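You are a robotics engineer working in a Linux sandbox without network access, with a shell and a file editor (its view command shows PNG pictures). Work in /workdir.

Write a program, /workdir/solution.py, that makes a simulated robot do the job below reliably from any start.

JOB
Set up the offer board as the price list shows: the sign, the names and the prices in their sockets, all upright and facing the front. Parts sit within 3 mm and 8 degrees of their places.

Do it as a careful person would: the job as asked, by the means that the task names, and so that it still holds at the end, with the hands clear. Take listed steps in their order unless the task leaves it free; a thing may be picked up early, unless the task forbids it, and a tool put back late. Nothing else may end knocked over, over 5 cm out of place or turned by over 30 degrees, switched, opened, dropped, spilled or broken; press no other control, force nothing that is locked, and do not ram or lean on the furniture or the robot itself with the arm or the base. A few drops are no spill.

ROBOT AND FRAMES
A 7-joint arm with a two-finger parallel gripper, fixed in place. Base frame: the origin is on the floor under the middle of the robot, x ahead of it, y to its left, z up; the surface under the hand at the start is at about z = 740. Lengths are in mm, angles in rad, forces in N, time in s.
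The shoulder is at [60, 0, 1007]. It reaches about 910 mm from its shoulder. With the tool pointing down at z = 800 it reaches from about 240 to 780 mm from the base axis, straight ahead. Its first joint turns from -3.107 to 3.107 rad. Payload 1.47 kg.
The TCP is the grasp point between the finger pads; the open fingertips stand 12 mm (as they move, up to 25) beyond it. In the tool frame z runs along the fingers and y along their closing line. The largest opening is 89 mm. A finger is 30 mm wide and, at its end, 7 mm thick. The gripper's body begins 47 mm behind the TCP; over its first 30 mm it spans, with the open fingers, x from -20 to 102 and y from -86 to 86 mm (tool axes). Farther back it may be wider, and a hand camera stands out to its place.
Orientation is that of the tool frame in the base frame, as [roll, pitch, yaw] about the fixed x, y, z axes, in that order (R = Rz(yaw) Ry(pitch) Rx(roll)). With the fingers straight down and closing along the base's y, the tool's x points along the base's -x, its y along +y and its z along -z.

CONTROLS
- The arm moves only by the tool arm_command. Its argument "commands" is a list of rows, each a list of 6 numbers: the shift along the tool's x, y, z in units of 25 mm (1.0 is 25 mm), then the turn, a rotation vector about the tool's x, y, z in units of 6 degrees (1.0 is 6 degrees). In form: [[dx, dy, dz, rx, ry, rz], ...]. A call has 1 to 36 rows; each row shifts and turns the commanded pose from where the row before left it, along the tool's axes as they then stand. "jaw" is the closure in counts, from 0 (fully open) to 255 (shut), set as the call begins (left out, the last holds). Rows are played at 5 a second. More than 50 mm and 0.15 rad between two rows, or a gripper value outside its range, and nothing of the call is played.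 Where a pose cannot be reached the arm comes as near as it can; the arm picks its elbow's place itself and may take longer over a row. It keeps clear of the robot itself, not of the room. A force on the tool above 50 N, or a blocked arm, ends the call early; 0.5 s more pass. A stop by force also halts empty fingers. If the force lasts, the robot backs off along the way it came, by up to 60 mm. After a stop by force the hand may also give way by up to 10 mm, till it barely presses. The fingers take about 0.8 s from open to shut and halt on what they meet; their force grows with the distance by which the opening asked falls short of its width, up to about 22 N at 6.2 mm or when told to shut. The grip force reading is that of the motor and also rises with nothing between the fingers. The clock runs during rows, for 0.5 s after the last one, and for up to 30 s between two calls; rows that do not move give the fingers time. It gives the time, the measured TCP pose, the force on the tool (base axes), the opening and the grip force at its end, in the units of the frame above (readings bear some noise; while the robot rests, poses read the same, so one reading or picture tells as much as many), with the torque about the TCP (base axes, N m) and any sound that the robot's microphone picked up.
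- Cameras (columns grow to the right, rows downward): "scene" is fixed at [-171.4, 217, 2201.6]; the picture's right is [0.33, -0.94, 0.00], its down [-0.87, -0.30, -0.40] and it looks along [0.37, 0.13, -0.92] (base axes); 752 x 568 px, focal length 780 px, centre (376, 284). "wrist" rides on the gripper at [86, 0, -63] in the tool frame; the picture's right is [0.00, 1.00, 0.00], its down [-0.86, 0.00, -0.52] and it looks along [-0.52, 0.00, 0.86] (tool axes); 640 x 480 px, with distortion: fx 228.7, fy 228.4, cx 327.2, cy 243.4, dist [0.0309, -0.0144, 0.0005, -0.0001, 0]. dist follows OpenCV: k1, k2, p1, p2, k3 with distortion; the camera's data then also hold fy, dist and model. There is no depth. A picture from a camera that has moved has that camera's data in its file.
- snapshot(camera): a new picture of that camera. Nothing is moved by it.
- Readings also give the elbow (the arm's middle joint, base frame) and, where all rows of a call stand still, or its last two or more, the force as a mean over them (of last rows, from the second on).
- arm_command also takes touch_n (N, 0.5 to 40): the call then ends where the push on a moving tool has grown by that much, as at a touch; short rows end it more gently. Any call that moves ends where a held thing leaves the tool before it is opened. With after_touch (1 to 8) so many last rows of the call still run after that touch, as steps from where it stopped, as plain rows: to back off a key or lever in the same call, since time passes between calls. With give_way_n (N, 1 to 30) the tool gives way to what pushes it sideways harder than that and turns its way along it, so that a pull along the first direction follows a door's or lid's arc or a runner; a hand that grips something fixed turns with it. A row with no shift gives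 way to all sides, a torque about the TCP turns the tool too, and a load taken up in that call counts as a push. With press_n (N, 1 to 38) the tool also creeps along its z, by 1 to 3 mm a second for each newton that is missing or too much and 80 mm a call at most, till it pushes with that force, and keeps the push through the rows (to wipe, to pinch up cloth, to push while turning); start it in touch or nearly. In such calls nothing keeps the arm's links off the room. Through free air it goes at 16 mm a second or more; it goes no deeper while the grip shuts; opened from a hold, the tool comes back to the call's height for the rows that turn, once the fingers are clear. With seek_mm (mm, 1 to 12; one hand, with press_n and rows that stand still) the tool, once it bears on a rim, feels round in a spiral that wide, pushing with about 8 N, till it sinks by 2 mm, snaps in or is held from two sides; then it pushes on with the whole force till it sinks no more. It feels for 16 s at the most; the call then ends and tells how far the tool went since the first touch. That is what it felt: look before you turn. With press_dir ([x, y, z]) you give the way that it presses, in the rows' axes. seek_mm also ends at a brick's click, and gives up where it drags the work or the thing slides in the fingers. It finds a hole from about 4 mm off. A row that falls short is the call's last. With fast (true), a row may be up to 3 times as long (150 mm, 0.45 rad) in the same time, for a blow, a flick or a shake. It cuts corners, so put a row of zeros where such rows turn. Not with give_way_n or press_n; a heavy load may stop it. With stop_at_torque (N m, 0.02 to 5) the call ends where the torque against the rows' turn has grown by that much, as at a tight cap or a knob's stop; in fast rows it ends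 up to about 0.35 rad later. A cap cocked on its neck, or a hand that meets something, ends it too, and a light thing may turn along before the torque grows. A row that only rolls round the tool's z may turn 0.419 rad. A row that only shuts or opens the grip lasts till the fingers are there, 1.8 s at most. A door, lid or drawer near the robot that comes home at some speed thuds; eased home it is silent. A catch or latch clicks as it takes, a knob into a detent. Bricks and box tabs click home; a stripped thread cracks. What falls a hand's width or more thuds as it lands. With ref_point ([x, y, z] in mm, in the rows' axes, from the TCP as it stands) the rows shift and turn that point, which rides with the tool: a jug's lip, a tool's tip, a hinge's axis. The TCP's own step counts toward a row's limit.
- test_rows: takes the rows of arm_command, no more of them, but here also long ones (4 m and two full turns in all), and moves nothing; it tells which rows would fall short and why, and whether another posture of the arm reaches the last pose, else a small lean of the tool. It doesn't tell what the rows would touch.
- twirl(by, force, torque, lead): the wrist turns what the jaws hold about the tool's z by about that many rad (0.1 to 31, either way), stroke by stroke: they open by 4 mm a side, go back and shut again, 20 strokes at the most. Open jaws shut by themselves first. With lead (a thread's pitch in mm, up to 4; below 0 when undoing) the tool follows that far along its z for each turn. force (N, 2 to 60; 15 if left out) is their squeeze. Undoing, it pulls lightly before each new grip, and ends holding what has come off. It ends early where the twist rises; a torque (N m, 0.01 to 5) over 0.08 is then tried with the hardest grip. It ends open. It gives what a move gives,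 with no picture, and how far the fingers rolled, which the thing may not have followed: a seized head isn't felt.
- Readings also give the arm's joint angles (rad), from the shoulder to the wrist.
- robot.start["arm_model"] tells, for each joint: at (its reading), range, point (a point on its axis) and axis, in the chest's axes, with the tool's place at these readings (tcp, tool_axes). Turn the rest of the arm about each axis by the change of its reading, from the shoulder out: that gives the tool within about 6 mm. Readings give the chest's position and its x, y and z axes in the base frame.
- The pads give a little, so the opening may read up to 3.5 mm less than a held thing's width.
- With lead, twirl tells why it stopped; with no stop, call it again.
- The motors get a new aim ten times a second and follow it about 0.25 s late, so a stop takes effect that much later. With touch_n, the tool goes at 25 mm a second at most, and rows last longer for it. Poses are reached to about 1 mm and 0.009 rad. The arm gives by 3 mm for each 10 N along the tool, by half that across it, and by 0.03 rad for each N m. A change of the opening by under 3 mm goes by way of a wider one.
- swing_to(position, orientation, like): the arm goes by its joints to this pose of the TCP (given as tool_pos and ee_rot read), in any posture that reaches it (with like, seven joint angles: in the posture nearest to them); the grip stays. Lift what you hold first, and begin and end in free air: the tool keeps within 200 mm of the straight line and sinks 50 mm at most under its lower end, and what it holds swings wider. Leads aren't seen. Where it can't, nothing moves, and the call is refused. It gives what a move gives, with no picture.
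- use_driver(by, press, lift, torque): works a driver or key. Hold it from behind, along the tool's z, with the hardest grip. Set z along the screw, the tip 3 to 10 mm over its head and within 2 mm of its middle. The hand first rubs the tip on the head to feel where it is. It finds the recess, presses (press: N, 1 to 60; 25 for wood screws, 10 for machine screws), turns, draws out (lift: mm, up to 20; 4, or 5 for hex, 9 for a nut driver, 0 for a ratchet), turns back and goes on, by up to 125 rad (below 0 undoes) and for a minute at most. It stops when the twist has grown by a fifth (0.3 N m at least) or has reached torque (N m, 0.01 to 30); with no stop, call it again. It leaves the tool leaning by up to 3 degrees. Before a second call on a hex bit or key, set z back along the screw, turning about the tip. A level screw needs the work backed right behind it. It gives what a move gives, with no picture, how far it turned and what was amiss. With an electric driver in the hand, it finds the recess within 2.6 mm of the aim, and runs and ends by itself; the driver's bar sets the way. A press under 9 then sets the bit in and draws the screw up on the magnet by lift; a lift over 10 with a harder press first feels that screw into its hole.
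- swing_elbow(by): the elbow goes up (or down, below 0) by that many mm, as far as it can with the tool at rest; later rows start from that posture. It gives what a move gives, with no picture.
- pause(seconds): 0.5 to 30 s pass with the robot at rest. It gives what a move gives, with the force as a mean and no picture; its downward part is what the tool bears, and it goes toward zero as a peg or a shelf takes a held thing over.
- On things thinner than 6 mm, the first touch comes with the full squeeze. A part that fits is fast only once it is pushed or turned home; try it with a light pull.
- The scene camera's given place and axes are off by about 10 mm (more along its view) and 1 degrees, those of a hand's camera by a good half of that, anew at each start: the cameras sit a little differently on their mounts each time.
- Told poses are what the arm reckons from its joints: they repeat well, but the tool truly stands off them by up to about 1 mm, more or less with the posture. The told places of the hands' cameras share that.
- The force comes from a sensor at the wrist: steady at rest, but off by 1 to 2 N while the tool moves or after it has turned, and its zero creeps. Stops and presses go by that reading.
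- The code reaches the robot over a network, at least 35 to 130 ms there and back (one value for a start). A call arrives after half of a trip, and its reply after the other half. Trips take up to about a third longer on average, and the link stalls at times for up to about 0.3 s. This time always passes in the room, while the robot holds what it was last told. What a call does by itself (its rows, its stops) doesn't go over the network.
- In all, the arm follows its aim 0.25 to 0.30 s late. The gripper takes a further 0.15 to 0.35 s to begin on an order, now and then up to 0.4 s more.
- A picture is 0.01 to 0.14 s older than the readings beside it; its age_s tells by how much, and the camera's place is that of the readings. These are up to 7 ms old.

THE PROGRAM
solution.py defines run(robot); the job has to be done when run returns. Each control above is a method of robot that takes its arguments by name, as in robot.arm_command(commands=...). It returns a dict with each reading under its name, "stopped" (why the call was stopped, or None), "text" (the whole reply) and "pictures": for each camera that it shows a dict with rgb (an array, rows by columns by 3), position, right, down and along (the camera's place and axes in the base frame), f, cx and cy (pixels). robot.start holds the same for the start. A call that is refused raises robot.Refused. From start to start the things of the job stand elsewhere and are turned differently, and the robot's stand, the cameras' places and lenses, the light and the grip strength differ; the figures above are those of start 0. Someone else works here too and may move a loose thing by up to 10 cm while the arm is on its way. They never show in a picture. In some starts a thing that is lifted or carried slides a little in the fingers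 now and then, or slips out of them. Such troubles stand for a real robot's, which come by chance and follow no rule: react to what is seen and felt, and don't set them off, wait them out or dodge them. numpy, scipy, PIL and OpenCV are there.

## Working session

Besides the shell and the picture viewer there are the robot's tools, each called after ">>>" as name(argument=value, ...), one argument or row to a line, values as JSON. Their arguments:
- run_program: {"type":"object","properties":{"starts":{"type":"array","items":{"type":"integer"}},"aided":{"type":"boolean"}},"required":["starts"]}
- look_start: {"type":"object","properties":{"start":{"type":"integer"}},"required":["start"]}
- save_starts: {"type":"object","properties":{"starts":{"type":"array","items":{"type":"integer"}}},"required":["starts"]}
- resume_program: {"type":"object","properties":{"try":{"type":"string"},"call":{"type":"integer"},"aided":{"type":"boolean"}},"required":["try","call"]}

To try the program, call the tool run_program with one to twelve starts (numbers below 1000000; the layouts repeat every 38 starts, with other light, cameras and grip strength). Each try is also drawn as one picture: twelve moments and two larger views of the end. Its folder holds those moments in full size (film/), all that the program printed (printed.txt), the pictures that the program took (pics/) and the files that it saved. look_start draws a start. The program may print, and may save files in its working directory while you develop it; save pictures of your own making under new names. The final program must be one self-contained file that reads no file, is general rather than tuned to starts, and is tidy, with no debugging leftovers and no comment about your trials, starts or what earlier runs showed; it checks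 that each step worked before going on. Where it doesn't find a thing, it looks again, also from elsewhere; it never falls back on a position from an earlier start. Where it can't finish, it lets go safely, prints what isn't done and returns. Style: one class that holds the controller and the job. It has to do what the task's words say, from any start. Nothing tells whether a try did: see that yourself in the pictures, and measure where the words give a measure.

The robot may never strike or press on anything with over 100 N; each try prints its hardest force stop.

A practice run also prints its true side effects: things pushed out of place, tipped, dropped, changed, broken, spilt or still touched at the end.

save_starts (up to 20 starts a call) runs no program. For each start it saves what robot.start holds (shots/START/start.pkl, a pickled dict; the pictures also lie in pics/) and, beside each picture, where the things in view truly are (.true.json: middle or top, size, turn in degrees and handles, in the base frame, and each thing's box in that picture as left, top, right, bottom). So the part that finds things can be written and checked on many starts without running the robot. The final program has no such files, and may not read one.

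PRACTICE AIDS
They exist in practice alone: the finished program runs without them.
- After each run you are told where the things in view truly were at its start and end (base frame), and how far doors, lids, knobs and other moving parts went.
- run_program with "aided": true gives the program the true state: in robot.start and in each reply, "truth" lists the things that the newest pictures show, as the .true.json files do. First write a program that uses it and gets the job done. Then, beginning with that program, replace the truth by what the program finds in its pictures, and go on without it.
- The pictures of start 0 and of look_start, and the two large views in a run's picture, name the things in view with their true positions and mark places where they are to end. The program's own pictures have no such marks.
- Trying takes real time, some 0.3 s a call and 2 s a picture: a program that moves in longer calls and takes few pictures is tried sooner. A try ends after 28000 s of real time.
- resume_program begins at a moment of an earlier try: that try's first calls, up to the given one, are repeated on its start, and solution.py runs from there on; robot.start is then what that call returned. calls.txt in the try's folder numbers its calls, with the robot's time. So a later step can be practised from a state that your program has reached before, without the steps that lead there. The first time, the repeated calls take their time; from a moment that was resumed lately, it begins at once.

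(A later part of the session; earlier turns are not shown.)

```bash
cd /workdir && cat src/00_head.py src/10_geo.py src/20_img.py && cut -c1-200 src/02_glyphs.py | head -40
```

```text
"""Sets up the offer board as the price list shows.

The hand camera is calibrated on the board, reads the list and finds the parts. Each part is then
stood upright if need be, carried to its socket, lined up by sight and set in by touch.
Lengths are in mm. A pose is a 4 x 4 matrix; a thing's own frame has its front towards -y.
"""
import base64
import contextlib
import functools
import itertools
from types import SimpleNamespace as Record

import cv2
import numpy as np
from scipy.optimize import least_squares
from scipy.spatial.transform import Rotation

TABLE_Z = 740.0
SHOULDER = np.array([60.0, 0, 1007])
CAMERA = np.array([86.0, 0, -63])
OPEN = 88.8
SKEWS = ((0,), (-15, 15, -28, 28), (-40, 40))
STRETCHED, FOLDED = 0.55, 2.8
TRAY_FLOOR, TRAY_RIM = 4.0, 12.0
HALF = {"digit": np.array([13.0, 9, 18]), "name": np.array([44.0, 9, 18]), "sign": np.array([80.0, 7, 28])}
NAMES = ("SOY SAUCE", "OYSTER SAUCE", "SUGAR", "VINEGAR")
LABELS = {"digit": tuple("0123456789"), "name": NAMES, "sign": ("SPECIAL OFFER",)}

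# The board: its steps as (front, back, height), and its sockets as (kind, x, y, rim height, depth),
# row by row from the lowest step, the sign's last.
BOARD_HALF_WIDTH = 130.0
STEPS = ((-101, -43, 15.7), (-43, 15, 47.8), (15, 73, 79.9), (73, 101, 116.0))
SOCKETS = tuple((kind, x, front + 20, top, 7.0) for front, _, top in STEPS[:3]
                for kind, x in (("name", -74), ("digit", 12), ("digit", 64), ("digit", 104))
                ) + (("sign", 0, 87, 116.0, 10.0),)
PEGS = tuple((38, front + 13, top + 3.5) for front, _, top in STEPS[:3])
PLAY, CHAMFER = 0.6, 1.8
SEATED = 3.0
PROBES = 1.7 * np.array([(0, 0), (1, 0), (-1, 0), (0, 1), (0, -1), (1, 1), (-1, -1), (1, -1), (-1, 1)])
ROUNDING = 0.3

# The price list leans back on its stand. Its fields as (x, y, half width, half height), from the middle of its foot.
SHEET_LEAN, SHEET_HALF_WIDTH, SHEET_HEIGHT = 30.0, 210.0, 300.0
FIELDS = tuple((x, y, half, 26.0) for y in (76.6, 132.8, 188.6)
               for x, half in ((-95.3, 83.0), (26.4, 22.5), (98.4, 22.5), (153.4, 22.5)))
TRAYS = {"grey": (125.0, 105.0), "green": (100.0, 140.0)}
BASKET = (148.0, 215.0, 85.0)

X, Y, Z = np.eye(3)
RESTS = (np.eye(3), np.array([X, -Z, Y]), np.array([Z, Y, -X]))
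FLIPS = tuple(np.diag(signs) for signs in ((1.0, 1, 1, 1), (1.0, -1, -1, 1), (-1.0, 1, -1, 1), (-1.0, -1, 1, 1)))

# Where the lettering stands on a face or a field of the list: its greatest width and height and how far above
# the middle, then the same and the strength of a bar (the underline, or the Chinese name).
LAYOUTS = {("digit", "top"): (20, 11.8, 1.9, (13, 2, -6.7, 1.0)), ("digit", "front"): (22, 23.5, 4, None),
           ("name", "top"): (75.1, 11.45, 0, None), ("name", "front"): (74.8, 9.75, -3.45, (27, 12.5, 9.4, 0.6)),
           ("sign", "front"): (138.5, 25.5, 6, None),
           ("digit", "list"): (40, 40.5, 0, None), ("name", "list"): (143.5, 24, 0, None)}
CORNERS = np.array(list(itertools.product((-1.0, 1.0), repeat=3)))


# ---------------------------------------------------------------- geometry

def turn(axis, degrees):
    return Rotation.from_rotvec(np.multiply.outer(np.radians(degrees), axis)).as_matrix()


def pose(position=(0, 0, 0), axes=np.eye(3)):
    position = np.asarray(position, float)
    result = np.zeros(np.broadcast_shapes(position.shape[:-1], axes.shape[:-2]) + (4, 4))
    result[..., :3, :3], result[..., :3, 3], result[..., 3, 3] = axes, position, 1
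    return result


def level_pose(x, y, z, yaw):
    return pose((x, y, z), turn(Z, yaw))


def tool_axes(yaw, tilt):
    """Fingers down and the camera's side towards yaw; tilt raises that side."""
    return turn(Z, yaw) @ np.diag([1.0, -1, -1]) @ turn(Y, tilt)


def apply(frame, points):
    return np.asarray(points, float) @ frame[:3, :3].T + frame[:3, 3]


def shifted(frame, shift):
    return pose(frame[..., :3, 3] + shift, frame[..., :3, :3])


def nudged(frame, step):
    """The frame after a shift and a turn (a rotation vector), both in its own axes."""
    return frame @ pose(step[:3], Rotation.from_rotvec(step[3:6]).as_matrix())


def step_between(start, end):
    relative = np.linalg.inv(start) @ end
    return np.r_[relative[:3, 3], Rotation.from_matrix(relative[:3, :3]).as_rotvec()]


def apart(first, second):
    """Distance in mm and angle in degrees between two poses."""
    step = step_between(first, second)
    return np.linalg.norm(step[:3]), np.degrees(np.linalg.norm(step[3:]))


def differences(frames, frame):
    """How unlike a pose each of several is: a degree counts about as much as a millimetre."""
    return np.linalg.norm((frames - frame)[:, :3, 3], axis=1) + 40 * np.linalg.norm((frames - frame)[:, :3, :3], axis=(1, 2))


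def heading(vector):
    return np.degrees(np.arctan2(vector[..., 1], vector[..., 0]))


def wrapped(degrees):
    return (degrees + 180) % 360 - 180


def polar(radius, azimuth, z):
    return np.array([SHOULDER[0] + radius * np.cos(np.radians(azimuth)), SHOULDER[1] + radius * np.sin(np.radians(azimuth)), z])


def levelled(frame):
    """The frame turned the least way that stands one of its axes upright."""
    axis = abs(frame[2, :3]).argmax()
    up = frame[:3, axis] * np.sign(frame[2, axis])
    return pose(frame[:3, 3], turn(unit(np.cross(up, Z)), np.degrees(np.arccos(min(up[2], 1)))) @ frame[:3, :3])


def unit(vectors):
    return vectors / (np.linalg.norm(vectors, axis=-1, keepdims=True) + 1e-9)


def ramp(values, low, high):
    return np.clip((values - low) / (high - low), 0, 1)


def grid(*axes):
    return np.stack(np.meshgrid(*axes, indexing="ij"), -1).reshape(-1, len(axes)).astype(float)


def box(frame, low, high):
    """A box as (pose of its middle, half sizes), from two corners in the given frame."""
    low, high = np.array(low, float), np.array(high, float)
    return frame @ pose((low + high) / 2), abs(high - low) / 2


def box_distance(points, frame, half):
    outside = abs((points - frame[:3, 3]) @ frame[:3, :3]) - half
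    return np.linalg.norm(np.maximum(outside, 0), axis=-1) + np.minimum(outside.max(-1), 0)


def box_gaps(frames, halves, others, other_halves):
    """The gap between each box and each of the others, as seen along their faces' normals; below 0 they overlap."""
    axes = np.swapaxes(frames[..., None, :3, :3], -1, -2) @ others[:, :3, :3]
    way = others[:, :3, 3] - frames[..., None, :3, 3]
    own = abs(way[..., None, :] @ frames[..., None, :3, :3])[..., 0, :] - (abs(axes) @ other_halves[..., None])[..., 0]
    theirs = abs(way[..., None, :] @ others[:, :3, :3])[..., 0, :] - (halves[:, None, None] @ abs(axes))[..., 0, :]
    return np.maximum((own - halves[:, None]).max(-1), (theirs - other_halves).max(-1))


def clearance(tools, carried, obstacles):
    """For each pose of the tool, the least gap between the boxes that it carries and the obstacles."""
    middle = tools[:, :3, 3].mean(0)
    reach = np.linalg.norm(tools[:, :3, 3] - middle, axis=1).max() + 230
    near = [(frame, half) for frame, half in obstacles if box_distance(middle, frame, half) < reach]
    if not near:
        return np.full(len(tools), 50.0)
    frames, halves = map(np.array, zip(*carried))
    return box_gaps(tools[:, None] @ frames, halves, *map(np.array, zip(*near))).min((1, 2))


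def screened(points, eye, boxes, margin=0.0):
    """Which points the boxes hide from the eye."""
    hidden = np.zeros(len(points), bool)
    for frame, half in boxes:
        start = (points - frame[:3, 3]) @ frame[:3, :3]
        way = (eye - points) @ frame[:3, :3] + 1e-9
        first, second = (-half - margin - start) / way, (half + margin - start) / way
        enter, leave = np.minimum(first, second).max(1), np.maximum(first, second).min(1)
        hidden |= (enter < leave) & (leave > 0) & (enter < 1)
    return hidden


def board_boxes(board):
    return [box(board, (-BOARD_HALF_WIDTH, front, 0), (BOARD_HALF_WIDTH, back, top)) for front, back, top in STEPS]


def peg_boxes(board):
    return [(board @ pose(peg), np.full(3, 3.5)) for peg in PEGS]


def fingertip(opening):
    """How far the fingertips stand beyond the TCP: the fingers swing on links 55 mm long."""
    return np.sqrt(55.0 ** 2 - (opening / 2 - 9) ** 2) - 30


def hand_boxes(opening, tool=np.eye(4)):
    """The fingers (first six), then their links, the gripper's body and the camera."""
    tip, inner = fingertip(opening), opening / 2
    finger = (((-15, 0, -13), (15, 7, 0)), ((-15, 0, -38), (15, 13, -13)), ((-15, 0, -52), (15, 19, -38)),
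              ((-12, 0, -62), (12, 34, -50)), ((-7, 0, -92), (7, 51 - opening / 9, -60)))
    boxes = [box(tool, (low[0], side * (inner + low[1]), tip + low[2]), (high[0], side * (inner + high[1]), tip + high[2]))
             for low, high in finger for side in (-1, 1)]
    body = (((-26, -51, -90), (28, 51, -47)), ((-38, -49, -150), (38, 49, -90)), ((-40, -55, -185), (40, 40, -150)),
            ((-56, -18, -126), (-26, 18, -80)), ((38, -6, -130), (85, 6, -85)), ((70, -16, -108), (112, 16, -64)))
    return boxes + [box(tool, low, high) for low, high in body]


# ---------------------------------------------------------------- pictures

def make_view(picture, tool, opening):
    """An undistorted picture with its camera and the hand's pose."""
    lens = np.array([[picture["f"], 0, picture["cx"]], [0, picture.get("fy", picture["f"]), picture["cy"]], [0, 0, 1]])
    size = picture["rgb"].shape[1::-1]
    columns, rows = cv2.initUndistortRectifyMap(lens, np.array(picture["dist"], float), None, lens, size, cv2.CV_32F)
    rgb = cv2.remap(picture["rgb"], columns, rows, cv2.INTER_CUBIC, borderMode=cv2.BORDER_REPLICATE)
    framed = (columns > 2) & (columns < size[0] - 3) & (rows > 2) & (rows < size[1] - 3)
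    axes = Rotation.from_matrix(np.array([picture["right"], picture["down"], picture["along"]]).T).as_matrix()
    told = pose(picture["position"], axes)
    return Record(rgb=rgb, lens=lens, framed=framed, valid=framed, told=told, pose=told, tool=tool, opening=opening)


def tints(rgb):
    """Brightness, redness and blueness, as logarithms."""
    logs = np.log(rgb.astype(np.float32) + 4)
    return np.stack([logs[..., 1], logs[..., 0] - logs[..., 1], logs[..., 2] - logs[..., 1]], -1)


def wood_tint(view, known=None):
    """The tint of the table's wood: of the brighter brown pixels, or of those that are like the known tint."""
    pixels = tints(cv2.blur(view.rgb, (3, 3))[::4, ::4]).reshape(-1, 3)
    light, red, blue = pixels.T
    if known is None:
        brown = pixels[(abs(red - 0.08) < 0.16) & (abs(blue + 0.22) < 0.18) & (red - blue > 0.08) & (light > 3.8)]
        return np.median(brown[brown[:, 0] >= np.median(brown[:, 0])], 0)
    alike = light[(np.hypot(red - known[1], blue - known[2]) < 0.06) & (abs(light - known[0]) < 0.5)]
    return np.r_[np.percentile(alike, 65), known[1:]] if len(alike) > 800 else known


def colours(view, wood):
    """How far each pixel belongs to each of the colours of the job, from 0 to 1."""
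    light, red, blue = np.moveaxis(tints(cv2.GaussianBlur(view.rgb, (0, 0), 0.7)) - np.float32(wood), 2, 0)
    lit = ramp(light + np.maximum(red, 0), -1.1, -0.8)
    grey = ramp(blue - red, 0.08, 0.18) * ramp(red, -0.36, -0.28) * ramp(blue, 0.5, 0.4) * ramp(light, -0.65, -0.45)
    maps = Record(light=light, grey=grey, white=grey * ramp(light, 0.15, 0.4),
                  yellow=ramp(-blue, 0.12, 0.4) * ramp(red, 0.5, 0.3) * lit,
                  red=ramp(red, 0.2, 0.45) * lit,
                  green=ramp(-red, 0.26, 0.36) * ramp(blue, 0.3, 0.18) * lit,
                  blue=ramp(blue, 0.4, 0.55),
                  wood=ramp(np.hypot(red, blue), 0.16, 0.09) * ramp(light, -0.65, -0.45))
    maps.glare = ramp(light + red, 0.35, 0.55) * ramp(blue - red, 0.1, 0.02)
    maps.digit = maps.sign = np.minimum(maps.yellow + maps.red + maps.glare, 1)
    maps.name, maps.bright = 0.4 * grey + 0.6 * maps.white, light + red
    return maps


def project(view, points):
    local = (points - view.pose[:3, 3]) @ view.pose[:3, :3]
    return local[..., :2] / np.maximum(local[..., 2:], 1e-3) * np.diag(view.lens)[:2] + view.lens[:2, 2]


def on_level(view, pixels, z):
    """Where the rays through the pixels meet the height z."""
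    rays = np.c_[(np.reshape(pixels, (-1, 2)) - view.lens[:2, 2]) / np.diag(view.lens)[:2], np.ones(np.size(pixels) // 2)]
    rays = rays @ view.pose[:3, :3].T
    return view.pose[:3, 3] + rays * ((z - view.pose[2, 3]) / np.minimum(rays[:, 2], -1e-3))[:, None]


def sample(image, pixels, method=cv2.INTER_LINEAR):
    """The image's values at a list or a table of pixels; 0 outside it."""
    if not pixels.size:
        return np.zeros(pixels.shape[:-1] + image.shape[2:], np.float32)
    table = np.clip(pixels, -1e4, 1e4).astype(np.float32).reshape(len(pixels), -1, 2)
    values = cv2.remap(np.asarray(image, np.float32), table, None, method)
    return values.reshape(pixels.shape[:-1] + image.shape[2:])


def in_sight(view, points):
    return sample(view.valid, project(view, points)) > 0.99


def cover(view, boxes, margin=0.0):
    """The mask of the pixels that the boxes fill."""
    mask = np.zeros(view.rgb.shape[:2], np.uint8)
    for frame, half in boxes:
        corners = apply(frame, CORNERS * (half + margin))
        depth = (corners - view.pose[:3, 3]) @ view.pose[:3, 2]
        if (depth > 5).all():
            cv2.fillConvexPoly(mask, cv2.convexHull(np.clip(project(view, corners), -2e4, 2e4).round().astype(np.int32)), 1)
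    return mask > 0


def sweep(layers, groups, score, middle, reach, spacing, yaws):
    """Slides and turns groups of points over maps of the table and returns the best (score, x, y, yaw).

    layers(points) gives the maps' values at a table of points. Each group is a list of points in the
    thing's frame; score gets, for each group, the mean of the values under its points.
    """
    pad = int(max(np.hypot(g[:, 0], g[:, 1]).max() for g in groups) / spacing) + 2
    count = 2 * int(reach / spacing) + 1
    steps = (np.arange(count + 2 * pad) - pad - count // 2) * spacing
    plane = np.stack(np.meshgrid(middle[0] + steps, middle[1] + steps, [middle[2]], indexing="ij"), -1)[:, :, 0]
    maps = {z: layers(plane + z * Z) for z in {z for g in groups for z in g[:, 2]}}
    best = (-np.inf, 0, 0, 0)
    for yaw in yaws:
        means = []
        for group in groups:
            cells = np.round(group @ turn(Z, yaw).T[:, :2] / spacing).astype(int) + pad
            total = np.zeros_like(maps[group[0, 2]][:count, :count])
            for (i, j), z in zip(cells, group[:, 2]):
                total += maps[z][i:i + count, j:j + count]
            means.append(total / len(group))
        scores = score(*means)
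        i, j = np.unravel_index(scores.argmax(), scores.shape)
        best = max(best, (scores[i, j], *plane[i + pad, j + pad, :2], yaw))
    return best


def outline(half_x, half_y, z, spacing):
    """Points round a level rectangle."""
    return np.array(
        [(x, side * half_y, z) for side in (-1, 1) for x in np.arange(-half_x + spacing / 2, half_x, spacing)] +
        [(side * half_x, y, z) for side in (-1, 1) for y in np.arange(-half_y + spacing / 2, half_y, spacing)], float)


def match_edges(view, image, edges, reach):
    """Looks across a model's edges for the picture's edges, up to reach pixels away.

    edges holds points, their edge's direction, the way outward and the sign of the change of brightness
    that way (0 for either). Gives for each point the offset in pixels, the contrast, and how the offset
    changes as the point moves.
    """
    pixels = project(view, edges.points)
    along = unit(project(view, edges.points + 0.1 * edges.along) - pixels)
    across = along[:, ::-1] * (-1, 1)
    across *= np.sign(np.sum(across * (project(view, edges.points + 0.1 * edges.outward) - pixels), 1))[:, None]
    offsets = np.arange(-reach - 1, reach + 1.01, 0.25)
    line = pixels[:, None] + offsets[:, None] * across[:, None]
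    profile = sum(sample(image, line + side * along[:, None], cv2.INTER_CUBIC) for side in (-1, 0, 1)) / 3
    change = profile[:, 6:] - profile[:, :-6]
    offsets = offsets[3:-3]
    strength = np.sqrt((change ** 2).mean(2)) * (change.mean(2) * edges.sign[:, None] >= 0)
    peaks = (strength[:, 1:-1] >= strength[:, :-2]) & (strength[:, 1:-1] > strength[:, 2:])
    ranking = strength[:, 1:-1] * peaks * (1 - 0.6 * (offsets[1:-1] / reach) ** 2)
    rows, index = np.arange(len(pixels)), ranking.argmax(1) + 1
    before, peak, after = (strength[rows, index + k] for k in (-1, 0, 1))
    offset = offsets[index] + 0.125 * np.clip((before - after) / (before - 2 * peak + after - 1e-9), -1, 1)
    contrast = peak / (profile[rows, index + 3].mean(1) + 0.03) * (ranking.max(1) > 0)
    slope = np.stack([np.sum((project(view, edges.points + 0.1 * axis) - pixels) * across, 1) for axis in (X, Y, Z)], 1) * 10
    return offset, contrast, slope


def edge_weights(offset, contrast, reach):
    return ramp(contrast, 0.06, 0.25) / (1 + (offset / max(0.5, reach / 2.5)) ** 2)


def edge_support(offset, contrast):
    return ramp(contrast, 0.05, 0.14) * ramp(abs(offset), 1.2, 0.6)


def twist_slopes(slope, points, frame):
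    """From slopes by a point's shift to slopes by a step of the frame that carries the points."""
    return np.c_[slope @ frame[:3, :3], np.cross(points - frame[:3, 3], slope) @ frame[:3, :3]]


def placed_edges(frame, points, along, outward, sign, keep):
    axes = frame[:3, :3].T
    return Record(points=apply(frame, points[keep]), along=along[keep] @ axes, outward=outward[keep] @ axes, sign=sign[keep])


def shade(view, channels=(0, 1, 2)):
    """The picture on a scale on which blurred edges keep their place."""
    return (view.rgb[..., list(channels)].astype(np.float32) / 255) ** 1.5


def fit_pose(start, views, images, edges_of, spread, reaches):
    """Fits a thing's pose to the edges in the views. spread tells how far it may be from start, along and
    about its own axes. Gives the pose, the mean support of its edges and their number."""
    frame, stiffness = start, np.diag((0.5 / np.asarray(spread, float)) ** 2)
    for reach in reaches:
        normal, gradient, supports = stiffness.copy(), stiffness @ step_between(frame, start), []
        for view, image in zip(views, images):
            edges = edges_of(view, frame)
            offset, contrast, slope = match_edges(view, image, edges, reach)
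            rows, weights = twist_slopes(slope, edges.points, frame), edge_weights(offset, contrast, reach)
            normal += rows.T @ (rows * weights[:, None])
            gradient += rows.T @ (offset * weights)
            supports.append(edge_support(offset, contrast))
        frame = nudged(frame, np.linalg.solve(normal, gradient))
    supports = np.concatenate(supports)
    return frame, supports.sum() / max(len(supports), 1), len(supports)

# The lettering as bitmaps: rows, columns and the packed bits.
GLYPHS = {
    "0": (24, 16, "2fz>TANW7~d_H_Wcpms4_#gNm_#gNm_#gNm_#gNmcpi8jd_F#WKl~r~5AXxP"),
    "1": (24, 16, "1Hcc!Kfr&$f579w1Hc2o1Hc2o1Hc2|1Hc2o1Hc2o1Hc2o1HcF1FaH1k|Nnpf"),
    "2": (24, 16, "2jCz0Km33Gd_H&|03QG!06qXd0Db`c0r&&(2jCBY9{@f8egJ*||NQ^||NlS!"),
    "3": (24, 16, "2jCz0Km33Gd_HhK03HB706qYG1NZ~@1N;E|06qX803UE4_#ga!fBrxGANU8r"),
    "4": (24, 18, "02}}hfCu0M_yPU^e}F&W9{2~I1IK~k;COgE9uEhHgW=))|NsC0|Nr^;`~V&R2Y>;<0B`"),
    "5": (24, 16, "Km33EfBb*=cmQ|+cmVhS|KR`l|NQ^{cs>9h03QG!03QG!_#XUzfBb*=AMgjj"),
    "6": (24, 16, "1K<z%AN)W3K0JH~cmQ|+_yGU-|NQ^{{(kr$_#gNmcprEld>%eNKl~s35AXxP"),
    "7": (24, 16, "fBgUc|Nnpg0Db^I06YME0C)iS0Pq3u1K<PT2fzow2fz=24}cGV4}cE<4*&)L"),
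    "8": (24, 16, "2jCz0Km2}vd_H&{cpi8jd_F(?Km0%ZKm2??cpms4_#gNm_#b>efBrxGANU90"),
    "9": (24, 16, "2jCz0Klp$Ad_MRd_#XHl_#gNm_&<DqfB!%K5B~rk03HAyI6i!QfBZlAAMgjj"),
    "SOY SAUCE": (14, 111, "AAo!e4gmZCfM6hg2mJqo{v135{s)1;;r}1~|BwDWa1Z<sgTcrCKlgw<967)o06zzVo(ymg0B{^XfH(kt4+l5^;1"
        "7V{IDP<p0PY+Q@BzRN;lOZw0Dl9FI3M5x{|EPg;P3!Hhd6LQzz6;T{{g_@00$5F;D3M)00I63fxrL<Kk>ll02~2>-VOtR3?6v%!_N;m2"
        "mc@Z2LK=a;N$-f{(tBEAMg$UKl6dZ{15p5<M0oF2ml{|00ZC$z<+="),
    "OYSTER SAUCE": (14, 144, "4}bsxzyJUMH~<fT0000E01O}DgOC6JAM^hJKfrJp7(d7UfAPbg`2IhG|A2qMcsLk;=lpPZ_Z|Q|909|?cmVh"
        "~Jn+W=a5#P*02mwr!N7O`_&6Nk2LRwWeh&Z`909|?egOD59pDFm;5a-7;20m{|A0S${5T!p2mIhTJOTI^AA|n@58?he9pDG};5ZlncsL"
        "vZ{{R8w{x}`r2LNz*7yvvt90A7w0O$WaJm3cac<>kqJUko&!+;?7k32Z=#{fU@7$5jJALoOBf9C@q_<!gAAHWz7@E9Nc0f0Zk01xm#$N"
        "m5S004jh000004*&oFfDQlv"),
    "SUGAR": (14, 68, "AA<n_@Bx5-2mEk2f51Es{&D96j~)Zy@csaBIN)G@4hQfD1DpT{;NW+Fa5=yLW)25GhXb4d4lwZG{BSwL@Z%5s0p|mp9"
        "}oEVfCg|mz;XYM9N=Svjt3k#;Li>`aPaei&JKUU{s;az9N=;I55OOT0K@_"),
    "VINEGAR": (14, 86, "z%vX4Kj3}<a3AA=&Ui8Zhx`NJ|LzAl;KzVGcn^ce+&JgM901^8J`M+P<DZOh2LJ)wI2_{+elfrt00wa2bBsCM$Nq2"
        "tIK%&raOXQ8@x$=r5BwQ}ocwSH1H=A2@O}<)@xUAhANb+G_&LYN05}|QbAyAx=MNqL`0;_x4i5ty9DniujsrLx00000e}V7-06-u"),
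    "SPECIAL OFFER": (16, 87, "00000000000001Z@bTh2U=I&G`SJ1d=j?dEA3pu_^Y`};-1&fiapQ;Q4(=KG^8oJQhY!vT+%xm$0o~({AC4"
        "cqVCT#OyXT%i9zJ}*-<St?&%S;fc=3a~Fb?iKeEb~2!#93l9o#VC`MZOLe*VBaxM9Qd_XiLC{lI^4!-wbY51;${z<l9{kI#r79(H%Y`N"
        "Id9h5#NI00#hJ00$8O0000000000000"),
}
```

```bash
cd /workdir && cat src/22_board.py src/24_parts.py src/26_furn.py src/30_grips.py
```

```text
# ---------------------------------------------------------------- how the things look

def board_edge_table():
    """Rows of (point, direction, way outward, role, socket or -1, height of its step)."""
    rows = []
    for index, (kind, x, y, top, depth) in enumerate(SOCKETS):
        half = HALF[kind] + PLAY
        for axis, side in itertools.product((0, 1), (-1, 1)):
            outward, along = side * np.eye(3)[axis], np.eye(3)[1 - axis]
            for place in np.linspace(-1, 1, int(half[1 - axis] / 5) + 2) * (half[1 - axis] - 4):
                for role, z in ((0, top - depth), (1, top - CHAMFER)):
                    rows.append([*((x, y, z) + outward * half[axis] + along * place), *along, *outward, role, index, top])
    for front, back, top in STEPS:
        for side, y in itertools.product((-1, 1), np.arange(front + 6, back - 4, 6)):
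            rows.append([side * BOARD_HALF_WIDTH, y, top, *Y, *(side * X), 2, -1, top])
            rows.append([side * BOARD_HALF_WIDTH, y, 0, *Y, *(side * X), 3, -1, 0])
    for side, (_, _, top), x in [(-1, STEPS[0], x) for x in range(-120, 121, 10)] + [(1, STEPS[3], x) for x in range(-120, 121, 10)]:
        rows.append([x, side * STEPS[3][1], top, *X, *(side * Y), 2, -1, top])
        rows.append([x, side * STEPS[3][1], 0, *X, *(side * Y), 3, -1, 0])
    return np.array(rows)


BOARD_EDGES = board_edge_table()


def board_edges(view, board, hiders):
    """The edges of the pale socket floors, as the socket walls cut them off, and the board's outline."""
    points, along, outward = BOARD_EDGES[:, :3], BOARD_EDGES[:, 3:6], BOARD_EDGES[:, 6:9]
    role, socket, top = BOARD_EDGES[:, 9], BOARD_EDGES[:, 10].astype(int), BOARD_EDGES[:, 11]
    eye = view.pose[:3, 3]
    way = apply(np.linalg.inv(board), eye) - points
    keep = np.where((role == 0) | (role == 2), -1, 1) * np.sum(way * outward, 1) > 2
    middles = np.array([(x, y, rim - depth) for _, x, y, rim, depth in SOCKETS])[socket]
    halves = np.array([HALF[s[0]][:2] + PLAY for s in SOCKETS])[socket]
    other = points + way * ((np.where(role == 0, top, middles[:, 2]) - points[:, 2]) / way[:, 2])[:, None]
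    keep &= (role > 1) | (abs(other - middles)[:, :2] < halves).all(1)
    above = apply(board, points + way * ((top + 4 - points[:, 2]) / way[:, 2])[:, None])
    keep &= (role == 3) | ~screened(above, eye, board_boxes(board), 2)
    world = apply(board, points)
    keep &= in_sight(view, world) & ~screened(world, eye, hiders, 3)
    return placed_edges(board, points, along, outward, np.where(role < 2, -1, 1), keep)


def board_pattern(filled):
    """Points that are pale, dark and just off the board, with the given sockets filled."""
    pale, dark = [], []
    for index, (kind, x, y, top, depth) in enumerate(SOCKETS):
        z = top - depth + 2 * HALF[kind][2] if index in filled else top - 4
        pale += [(x + dx, y, z) for dx in np.linspace(-1, 1, int(HALF[kind][0] / 9) + 1) * (HALF[kind][0] - 9)]
    for front, _, top in STEPS[:3]:
        dark += [(x, front + 20, top) for x in (-125, -22, -8, 30, 46, 84, 124)]
        dark += [(x, front + dy, top) for x in range(-120, 121, 40) for dy in (3, 38)]
    dark += [(x, 87, STEPS[3][2]) for x in (-120, -105, -90, 90, 105, 120)]
    off = [(side * (BOARD_HALF_WIDTH + 8), (front + back) / 2, top) for front, back, top in STEPS for side in (-1, 1)]
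    off += [(x, side * 109, STEPS[3 if side > 0 else 0][2]) for x in range(-120, 121, 40) for side in (-1, 1)]
    return [np.array(group, float) for group in (pale, dark, off)]


def board_score(pale, dark, off):
    """Each holds the share in sight and the sums of brightness and of its square."""
    means = [g[..., 1] / (g[..., 0] + 1e-3) for g in (pale, dark, off)]
    spread = sum(g[..., 2] / (g[..., 0] + 1e-3) - m ** 2 for g, m in zip((pale, dark), means))
    contrast = np.minimum(means[0] - means[1], 0.8) + 0.5 * np.minimum(means[2] - means[1], 0.6)
    return contrast / np.sqrt(abs(spread) + 0.05) * ramp(np.minimum(pale[..., 0], dark[..., 0]), 0.3, 0.9)


def new_part(kind, frame):
    """What is known of a part. It is propped if it does not rest flat on the table or in a tray."""
    return Record(kind=kind, pose=frame, label=None, votes=np.zeros((4, len(LABELS[kind]))), score=0.0, distance=np.inf,
                  looks=0, propped=False, socket=None)


def part_edge_table(half):
    """Rows of (point, direction, normals of the two faces that meet there)."""
    rows = []
    for axis, first, second in itertools.product(range(3), (-1, 1), (-1, 1)):
        along, normals = np.eye(3)[axis], np.eye(3)[[axis - 1, axis - 2]] * [[first], [second]]
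        for place in np.linspace(-1, 1, int(np.sqrt(half[axis]) * 1.4) + 1) * (half[axis] - 2.5):
            rows.append([along * place + normals.sum(0) * (half - ROUNDING), along, *normals])
    return np.array(rows)


PART_EDGES = {kind: part_edge_table(half) for kind, half in HALF.items()}
PLAIN_CHANNELS = {"digit": (0, 2), "name": (0, 1, 2), "sign": (0, 1, 2)}


def part_edges(view, frame, kind, hiders):
    """A part's edges in sight. The white top of a name is brighter than all round it."""
    points, along, normals = PART_EDGES[kind][:, 0], PART_EDGES[kind][:, 1], PART_EDGES[kind][:, 2:]
    eye, world = view.pose[:3, 3], apply(frame, points)
    facing = np.einsum("nij,nj->ni", normals, unit((eye - world) @ frame[:3, :3]))
    keep = (facing.max(1) > 0.03) & in_sight(view, world) & ~screened(world + 6 * unit(eye - world), eye, hiders, 1.5)
    rise = normals @ frame[2, :3]
    on_top = (rise.max(1) > 0.9) & (kind == "name")
    outward = np.where(on_top[:, None], normals[np.arange(len(points)), rise.argmin(1)], normals.sum(1))
    return placed_edges(frame, points, along, outward, -1 * on_top, keep)


def outline_scores(view, image, kind, axes, middles):
    """How well a part fits the image at each of some nearby middles: its colour (first channel) should
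    end at its outline, and its top should be brighter (second channel) than all round it."""
    points, along, normals = (PART_EDGES[kind][:, k] @ axes.T for k in (0, 1, slice(2, 4)))
    way = view.pose[:3, 3] - middles.mean(0)
    facing = np.einsum("nij,nj->ni", normals, way - points)
    rim, top = facing[:, 0] * facing[:, 1] < 0, normals[..., 2].max(1) > normals[..., 2].max() - 0.01
    across = unit(np.cross(along, way - points)) * max(2.0, np.linalg.norm(way) / 130)
    outward = np.where(top[:, None], normals.sum(1) * (1, 1, 0), normals.sum(1))
    across *= np.sign(np.sum(across * outward, 1))[:, None]
    inside, outside = (sample(image, project(view, middles[:, None] + (points + side * across)[rim | top])) for side in (-1, 1))
    rim, top = rim[rim | top], top[rim | top]
    colour = (inside[:, rim, 0].mean(1) + inside[:, top, 0].mean(1)) / 2 - outside[:, rim, 0].mean(1)
    return 0.6 * colour + np.clip(inside - outside, -0.4, 0.4)[:, top, 1].mean(1)


def search_part(view, image, kind, pixels, ground):
    """The likeliest pose for each way of resting, of a part whose middle shows at one of the pixels."""
    found = []
    for rest in RESTS:
        height = ground + abs(rest[2]) @ HALF[kind]
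        cells = np.unique(np.round(on_level(view, pixels, height)[:, :2] / 3), axis=0) * 3
        middles = np.c_[cells, np.full(len(cells), height)][::1 + len(cells) // 600]
        step = 120 / (abs(rest[0]) @ HALF[kind]) ** 0.9
        turns = turn(Z, np.arange(0, 180, step)) @ rest
        scores = np.array([outline_scores(view, image, kind, axes, middles) for axes in turns])
        i, j = np.unravel_index(scores.argmax(), scores.shape)
        found.append(pose(middles[j], turns[i]))
    return found


def silhouette_scores(frames, kind, views, images):
    """For poses of a part, the images' sum over its silhouettes, as a share of their usual area."""
    half, total = HALF[kind], 0
    counts = np.ceil(np.sqrt(half) * 1.1).astype(int)
    for view, image in zip(views, images):
        way = np.einsum("nij,ni->nj", frames[:, :3, :3], unit(view.pose[:3, 3] - frames[:, :3, 3]))
        for axis in range(3):
            face = grid(*([1] if k == axis else (np.arange(n) + 0.5) * 2 / n - 1 for k, n in enumerate(counts))) * half
            points = frames[:, None, :3, 3] + (face * np.sign(way)[:, None]) @ np.swapaxes(frames[:, :3, :3], 1, 2)
            total = total + sample(image, project(view, points)).mean(1) * abs(way[:, axis]) / half[axis]
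    return total / (len(views) * np.sum(0.5 / half))


def search_silhouettes(kind, views, images, middle):
    """Poses near a point, turned any way, whose silhouettes best fill the images' positive parts."""
    chance = np.random.default_rng(0)
    spread = 8 + HALF[kind][0] / 5
    frames = pose(middle + chance.normal(0, spread, (20000, 3)), Rotation.from_quat(chance.normal(size=(20000, 4))).as_matrix())
    frames = frames[np.argsort(-silhouette_scores(frames, kind, views, images))[:60]]
    levers = np.sqrt(np.sum(HALF[kind] ** 2) - HALF[kind] ** 2)
    for size in np.geomspace(5, 0.8, 10):
        steps = chance.normal(0, size, (60 * 60, 6)) * (np.arange(60 * 60) % 60 > 0)[:, None]
        tries = np.repeat(frames, 60, 0) @ pose(steps[:, :3], Rotation.from_rotvec(1.5 * steps[:, 3:] / levers).as_matrix())
        scores = silhouette_scores(tries, kind, views, images).reshape(60, 60)
        frames = tries[np.arange(60) * 60 + scores.argmax(1)]
    found = []
    for frame in frames[np.argsort(-scores.max(1))]:
        if all(differences(frame @ np.array(FLIPS), other).min() > 8 for other in found):
            found.append(frame)
    return found[:12]


def face_points(face, half_width, half_height, spacing=0.5):
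    """A table of points on a face, laid out as it is read."""
    columns, rows = (np.arange(spacing / 2 - half, half, spacing) for half in (half_width, half_height))
    return apply(face, np.stack(np.meshgrid(columns, -rows, [0.0]), -1)[:, :, 0])


@functools.lru_cache(None)
def artwork(label, layout, half_width, half_height):
    """The print of a face at two cells to the mm."""
    rows, columns, packed = GLYPHS[label]
    bits = np.unpackbits(np.frombuffer(base64.b85decode(packed), np.uint8))[:rows * columns].reshape(rows, columns)
    width, height, rise, bar = layout
    x, y, _ = np.moveaxis(face_points(np.eye(4), half_width, half_height), 2, 0)
    scale = max(columns / width, rows / height)
    art = sample(bits, np.dstack([x * scale + (columns - 1) / 2, (rise - y) * scale + (rows - 1) / 2]))
    if bar:
        art[(abs(x) < bar[0] / 2) & (abs(y - bar[2]) < bar[1] / 2)] = bar[3]
    return art


def ink(view, points, kind):
    """How much print there is at a table of points on one face."""
    red, green, _ = np.moveaxis(sample(view.rgb, project(view, points), cv2.INTER_CUBIC) + 4, 2, 0)
    if kind == "name":
        return 1 - green / np.percentile(green, 85, axis=1)[:, None]
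    return green / red if kind == "sign" else 1 - green / red


def fineness(view, face):
    """Pixels per mm of a face's width and of its height, or below 0 if it is turned away."""
    middle, right, up = project(view, apply(face, [(0, 0, 0), X, Y]))
    right, up = right - middle, up - middle
    return (right[1] * up[0] - right[0] * up[1]) / (np.linalg.norm([up, right], axis=1) + 1e-9)


def read_face(view, face, half_width, half_height, kind, place, hiders=()):
    """For each label of the kind, the evidence that the face bears it rather than nothing."""
    layout, votes = LAYOUTS.get((kind, place)), np.zeros(len(LABELS[kind]))
    fine, corners = fineness(view, face), apply(face, grid((-0.8, 0, 0.8), (-0.8, 0, 0.8), [1]) * (half_width, half_height, 2))
    if layout is None or not in_sight(view, corners).all() or screened(corners, view.pose[:3, 3], hiders).any():
        return votes
    weight = ramp(fine[1] * layout[1], 4, 11) * ramp(fine[0], 0.15, 0.35)
    if weight == 0:
        return votes
    border = 4 if kind != "digit" or place == "list" else 2
    seen = ink(view, face_points(face, half_width, half_height)[border:-border, border:-border], kind)
    seen = cv2.GaussianBlur(np.float32(seen), (0, 0), 0.8)
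    for index, label in enumerate(LABELS[kind]):
        blur = np.hypot(1.5 / fine, 0.8)
        art = cv2.GaussianBlur(artwork(label, layout, half_width, half_height), (0, 0), sigmaX=blur[0], sigmaY=blur[1])
        shared = cv2.matchTemplate(art, seen, cv2.TM_CCOEFF).max() / seen.size
        spread = art[border:-border, border:-border].var()
        gain = np.clip(shared / spread, 0.12, 1.2)
        misfit = max(seen.var() - 2 * gain * shared + gain ** 2 * spread, 0)
        votes[index] = weight * np.log((seen.var() + 4e-4) / (misfit + 4e-4))
    return votes


def read_part(view, frame, kind, hiders):
    """The evidence for each label (columns) and for each way that the part may be flipped (rows)."""
    x, y, z = HALF[kind]
    return np.array([read_face(view, frame @ flip @ pose(z * Z), x, y, kind, "top", hiders) +
                     read_face(view, frame @ flip @ pose(-y * Y, RESTS[1]), x, z, kind, "front", hiders) for flip in FLIPS])


def held_edges(view, frame, kind, fingers):
    """The edges of a part in the fingers."""
    points, along, normals = PART_EDGES[kind][:, 0], PART_EDGES[kind][:, 1], PART_EDGES[kind][:, 2:]
    eye, world = view.pose[:3, 3], apply(frame, points)
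    facing = np.einsum("nij,nj->ni", normals, unit((eye - world) @ frame[:3, :3]))
    keep = (facing.max(1) > 0.03) & in_sight(view, world) & ~screened(world, eye, fingers)
    return placed_edges(frame, points, along, normals.sum(1), np.zeros(len(points)), keep)


def table_layers(views, maps_of, hiders):
    """A function that sums, over the views, whether a point is in sight and the values of some maps there."""
    images = [np.dstack([np.ones(view.valid.shape), *maps_of(view)]).astype(np.float32)
              * (view.valid & ~cover(view, hiders, 4))[..., None] for view in views]
    return lambda points: sum(sample(image, project(view, points)) for view, image in zip(views, images))


def mean_of(group, channel):
    """A map's mean under a group of points, drawn to 0 where few of them are in sight."""
    return group[..., channel] / (group[..., 0] + 0.15)


def find_level(layers, groups, score, middle, reach, yaw_range):
    """A coarse and a fine sweep. Gives the score and the pose."""
    _, x, y, yaw = sweep(layers, groups, score, middle, reach, 10, range(0, yaw_range, 6))
    best, x, y, yaw = sweep(layers, groups, score, (x, y, middle[2]), 20, 2.5, yaw + np.arange(-8, 8.1, 1))
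    return best, level_pose(x, y, middle[2], yaw)


def find_tray(views, colour, middle, hiders):
    half_x, half_y = TRAYS[colour]
    layers = table_layers(views, lambda view: [getattr(view.maps, colour), view.maps.wood], hiders)
    groups = [np.concatenate([outline(half_x + way * gap, half_y + way * gap, 8, 30) for gap in (3, 14)]) for way in (-1, 1)]
    score, frame = find_level(layers, groups, lambda inner, outer: mean_of(inner, 1) - mean_of(outer, 1)
                              + (mean_of(outer, 2) - mean_of(inner, 2)) / 2, middle, 550, 180)
    return Record(pose=frame, half=(half_x, half_y)) if score > 0.55 else None


def find_basket(views, middle, hiders):
    half_x, half_y, height = BASKET
    layers = table_layers(views, lambda view: [np.maximum(view.maps.red, view.maps.blue), view.maps.grey, view.maps.wood], hiders)
    groups = [grid(np.linspace(-100, 100, 5), np.linspace(-160, 160, 7), [height]),
              outline(half_x - 5, half_y - 5, height, 30), outline(half_x + 25, half_y + 25, height, 30)]
    score, frame = find_level(layers, groups, lambda inner, rim, outer: mean_of(inner, 1) + mean_of(rim, 2) - mean_of(rim, 3)
                              + (mean_of(outer, 3) - mean_of(outer, 2)) / 2, middle, 750, 180)
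    if score < 0.7:
        return None
    layers = table_layers(views, lambda view: [np.clip(view.maps.light, -0.5, 0.6) * view.maps.grey + view.maps.grey / 2], hiders)
    groups = [outline(half_x + gap, half_y + gap, height, 15) for gap in (-2, -10, 6)]
    _, x, y, yaw = sweep(layers, groups, lambda rim, inner, outer: 2 * mean_of(rim, 1) - mean_of(inner, 1) - mean_of(outer, 1),
                         frame[:3, 3], 30, 2, heading(frame[:3, 0]) + np.arange(-8, 8.1, 1))
    return level_pose(x, y, middle[2], yaw)


SHEET = pose(3.5 * Z, turn(X, 90 - SHEET_LEAN))


def sheet_edges(view, stand):
    """The edges of the list's pale fields on their dark ground, and the ground's own."""
    rows = []
    for x, y, half_x, half_y, sign in [(x, 132.7, half, 82.1, -1) for x, _, half, _ in FIELDS[:4]] + [(0, 154.2, 190, 108.2, 1)]:
        for point in outline(half_x, half_y, 0, 20):
            outward = np.sign(point) * (abs(point) == (half_x, half_y, 1))
            rows.append([*(point + (x, y, 0)), *np.cross(Z, outward), *outward, sign])
    rows = np.array(rows)
    keep = in_sight(view, apply(stand @ SHEET, rows[:, :3])) & ((rows[:, 7] == 0) | (rows[:, 1] > 60))
    return placed_edges(stand @ SHEET, rows[:, :3], rows[:, 3:6], rows[:, 6:9], rows[:, 9], keep)


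def find_list(views, middle, hiders):
    """The pose of the foot of the price list, or None."""
    layers = table_layers(views, lambda view: [view.maps.digit, view.maps.grey, ramp(view.maps.light, -0.2, -0.5)], hiders)
    rows = [y for _, y, _, _ in FIELDS[::4]]
    groups = [np.r_[grid([x + dx for x, _, _, _ in FIELDS[1:4] for dx in (-10, 10)], rows, [0]), grid(range(-100, 101, 50), [238], [0])],
              np.r_[grid(range(-160, -20, 30), rows, [0]), grid(range(-180, 181, 60), (15, 280), [0])],
              np.r_[grid((-4, 55, 68, 183), rows, [0]), grid((-170, -140, 140, 170), [238], [0])]]
    _, stand = find_level(layers, [apply(SHEET, group) for group in groups], lambda printed, pale, dark: mean_of(printed, 1)
                              + mean_of(pale, 2) + mean_of(dark, 3) - mean_of(dark, 1) - mean_of(pale, 1), middle, 750, 360)
    stand, support, count = fit_pose(stand, views, [shade(view) for view in views], sheet_edges,
                                     (10, 10, 3, 0.01, 0.005, 0.05), (4, 3, 2, 1.5))
    return stand if support > 0.5 and count > 50 else None


def read_list(views, stand):
    """The label of each field of the list, or None where the views leave it in doubt."""
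    labels = []
    for (x, y, half_x, half_y), socket in zip(FIELDS, SOCKETS):
        kind = socket[0]
        votes = sum(read_face(view, stand @ SHEET @ pose((x, y, 0)), half_x, half_y, kind, "list") for view in views)
        second, best = np.sort(votes)[-2:]
        labels.append(LABELS[kind][votes.argmax()] if best > 0.5 and best - second > 0.3 else None)
    return labels


# ---------------------------------------------------------------- ways to hold a part

@functools.lru_cache(None)
def all_grips(kind):
    """Poses of the tool in a part's frame, the width between the pads, and a cost that is low for a firm grip."""
    half, poses, widths, costs = HALF[kind], [], [], []
    for axis in np.flatnonzero(half < 30):
        width, first, second = 2 * half[axis], np.eye(3)[axis - 1], np.eye(3)[axis - 2]
        steps = [np.unique(np.r_[0, [way * (h - inset) for inset in (-5.5, -3.5, 0, 3, 7, 11, 15, 28, 50) if inset < h for way in (-1, 1)]])
                 for h in half[[axis - 1, axis - 2]]]
        middles = grid(*steps) @ [first, second]
        pad = grid(np.linspace(-13, 13, 7), [0], np.linspace(-13, 9, 7))
        for side, angle in itertools.product((-1, 1), range(0, 360, 10)):
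            closing = side * np.eye(3)[axis]
            axes = np.array([np.cross(closing, first), closing, first]).T @ turn(Y, angle)
            overlap = (abs(middles[:, None] + pad @ axes.T) < half).all(2).mean(1)
            tools = pose(middles - (fingertip(width) - 10) * axes[:, 2], axes)
            keep = (overlap > 0.22) & (clearance(tools, hand_boxes(width)[10:], [(np.eye(4), half)]) > 4)
            poses.append(tools[keep])
            widths.append(np.full(keep.sum(), width))
            costs.append(2 * np.maximum(0.65 - overlap[keep], 0) + np.linalg.norm(middles[keep] * (1, 1, 0.3), axis=1) / 30)
    return Record(poses=np.concatenate(poses), widths=np.concatenate(widths), costs=np.concatenate(costs))


def grip_costs(kind, frame, floor):
    """What each grip costs at a part that rests on a floor: infinite if the fingers cannot come at it that way."""
    grips = all_grips(kind)
    tools = frame @ grips.poses
    tilt = np.degrees(np.arctan2(tools[:, 2, 0], -tools[:, 2, 2]))
    room = tools[:, 2, 3] + fingertip(grips.widths) * tools[:, 2, 2] - 15 * abs(tools[:, 2, 0]) - floor
    cost = abs(tilt) / 40 + np.maximum(6 - room, 0) / 6
    return np.where((abs(tools[:, 2, 1]) < 0.6) & (tilt > -62) & (tilt < 72) & (room > 2.5), cost, np.inf)


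def backed(tools, distance):
    """The poses from which the hand comes to the given ones: partly from behind, partly from above."""
    return shifted(tools, distance * unit(Z - tools[..., :3, 2]))
```

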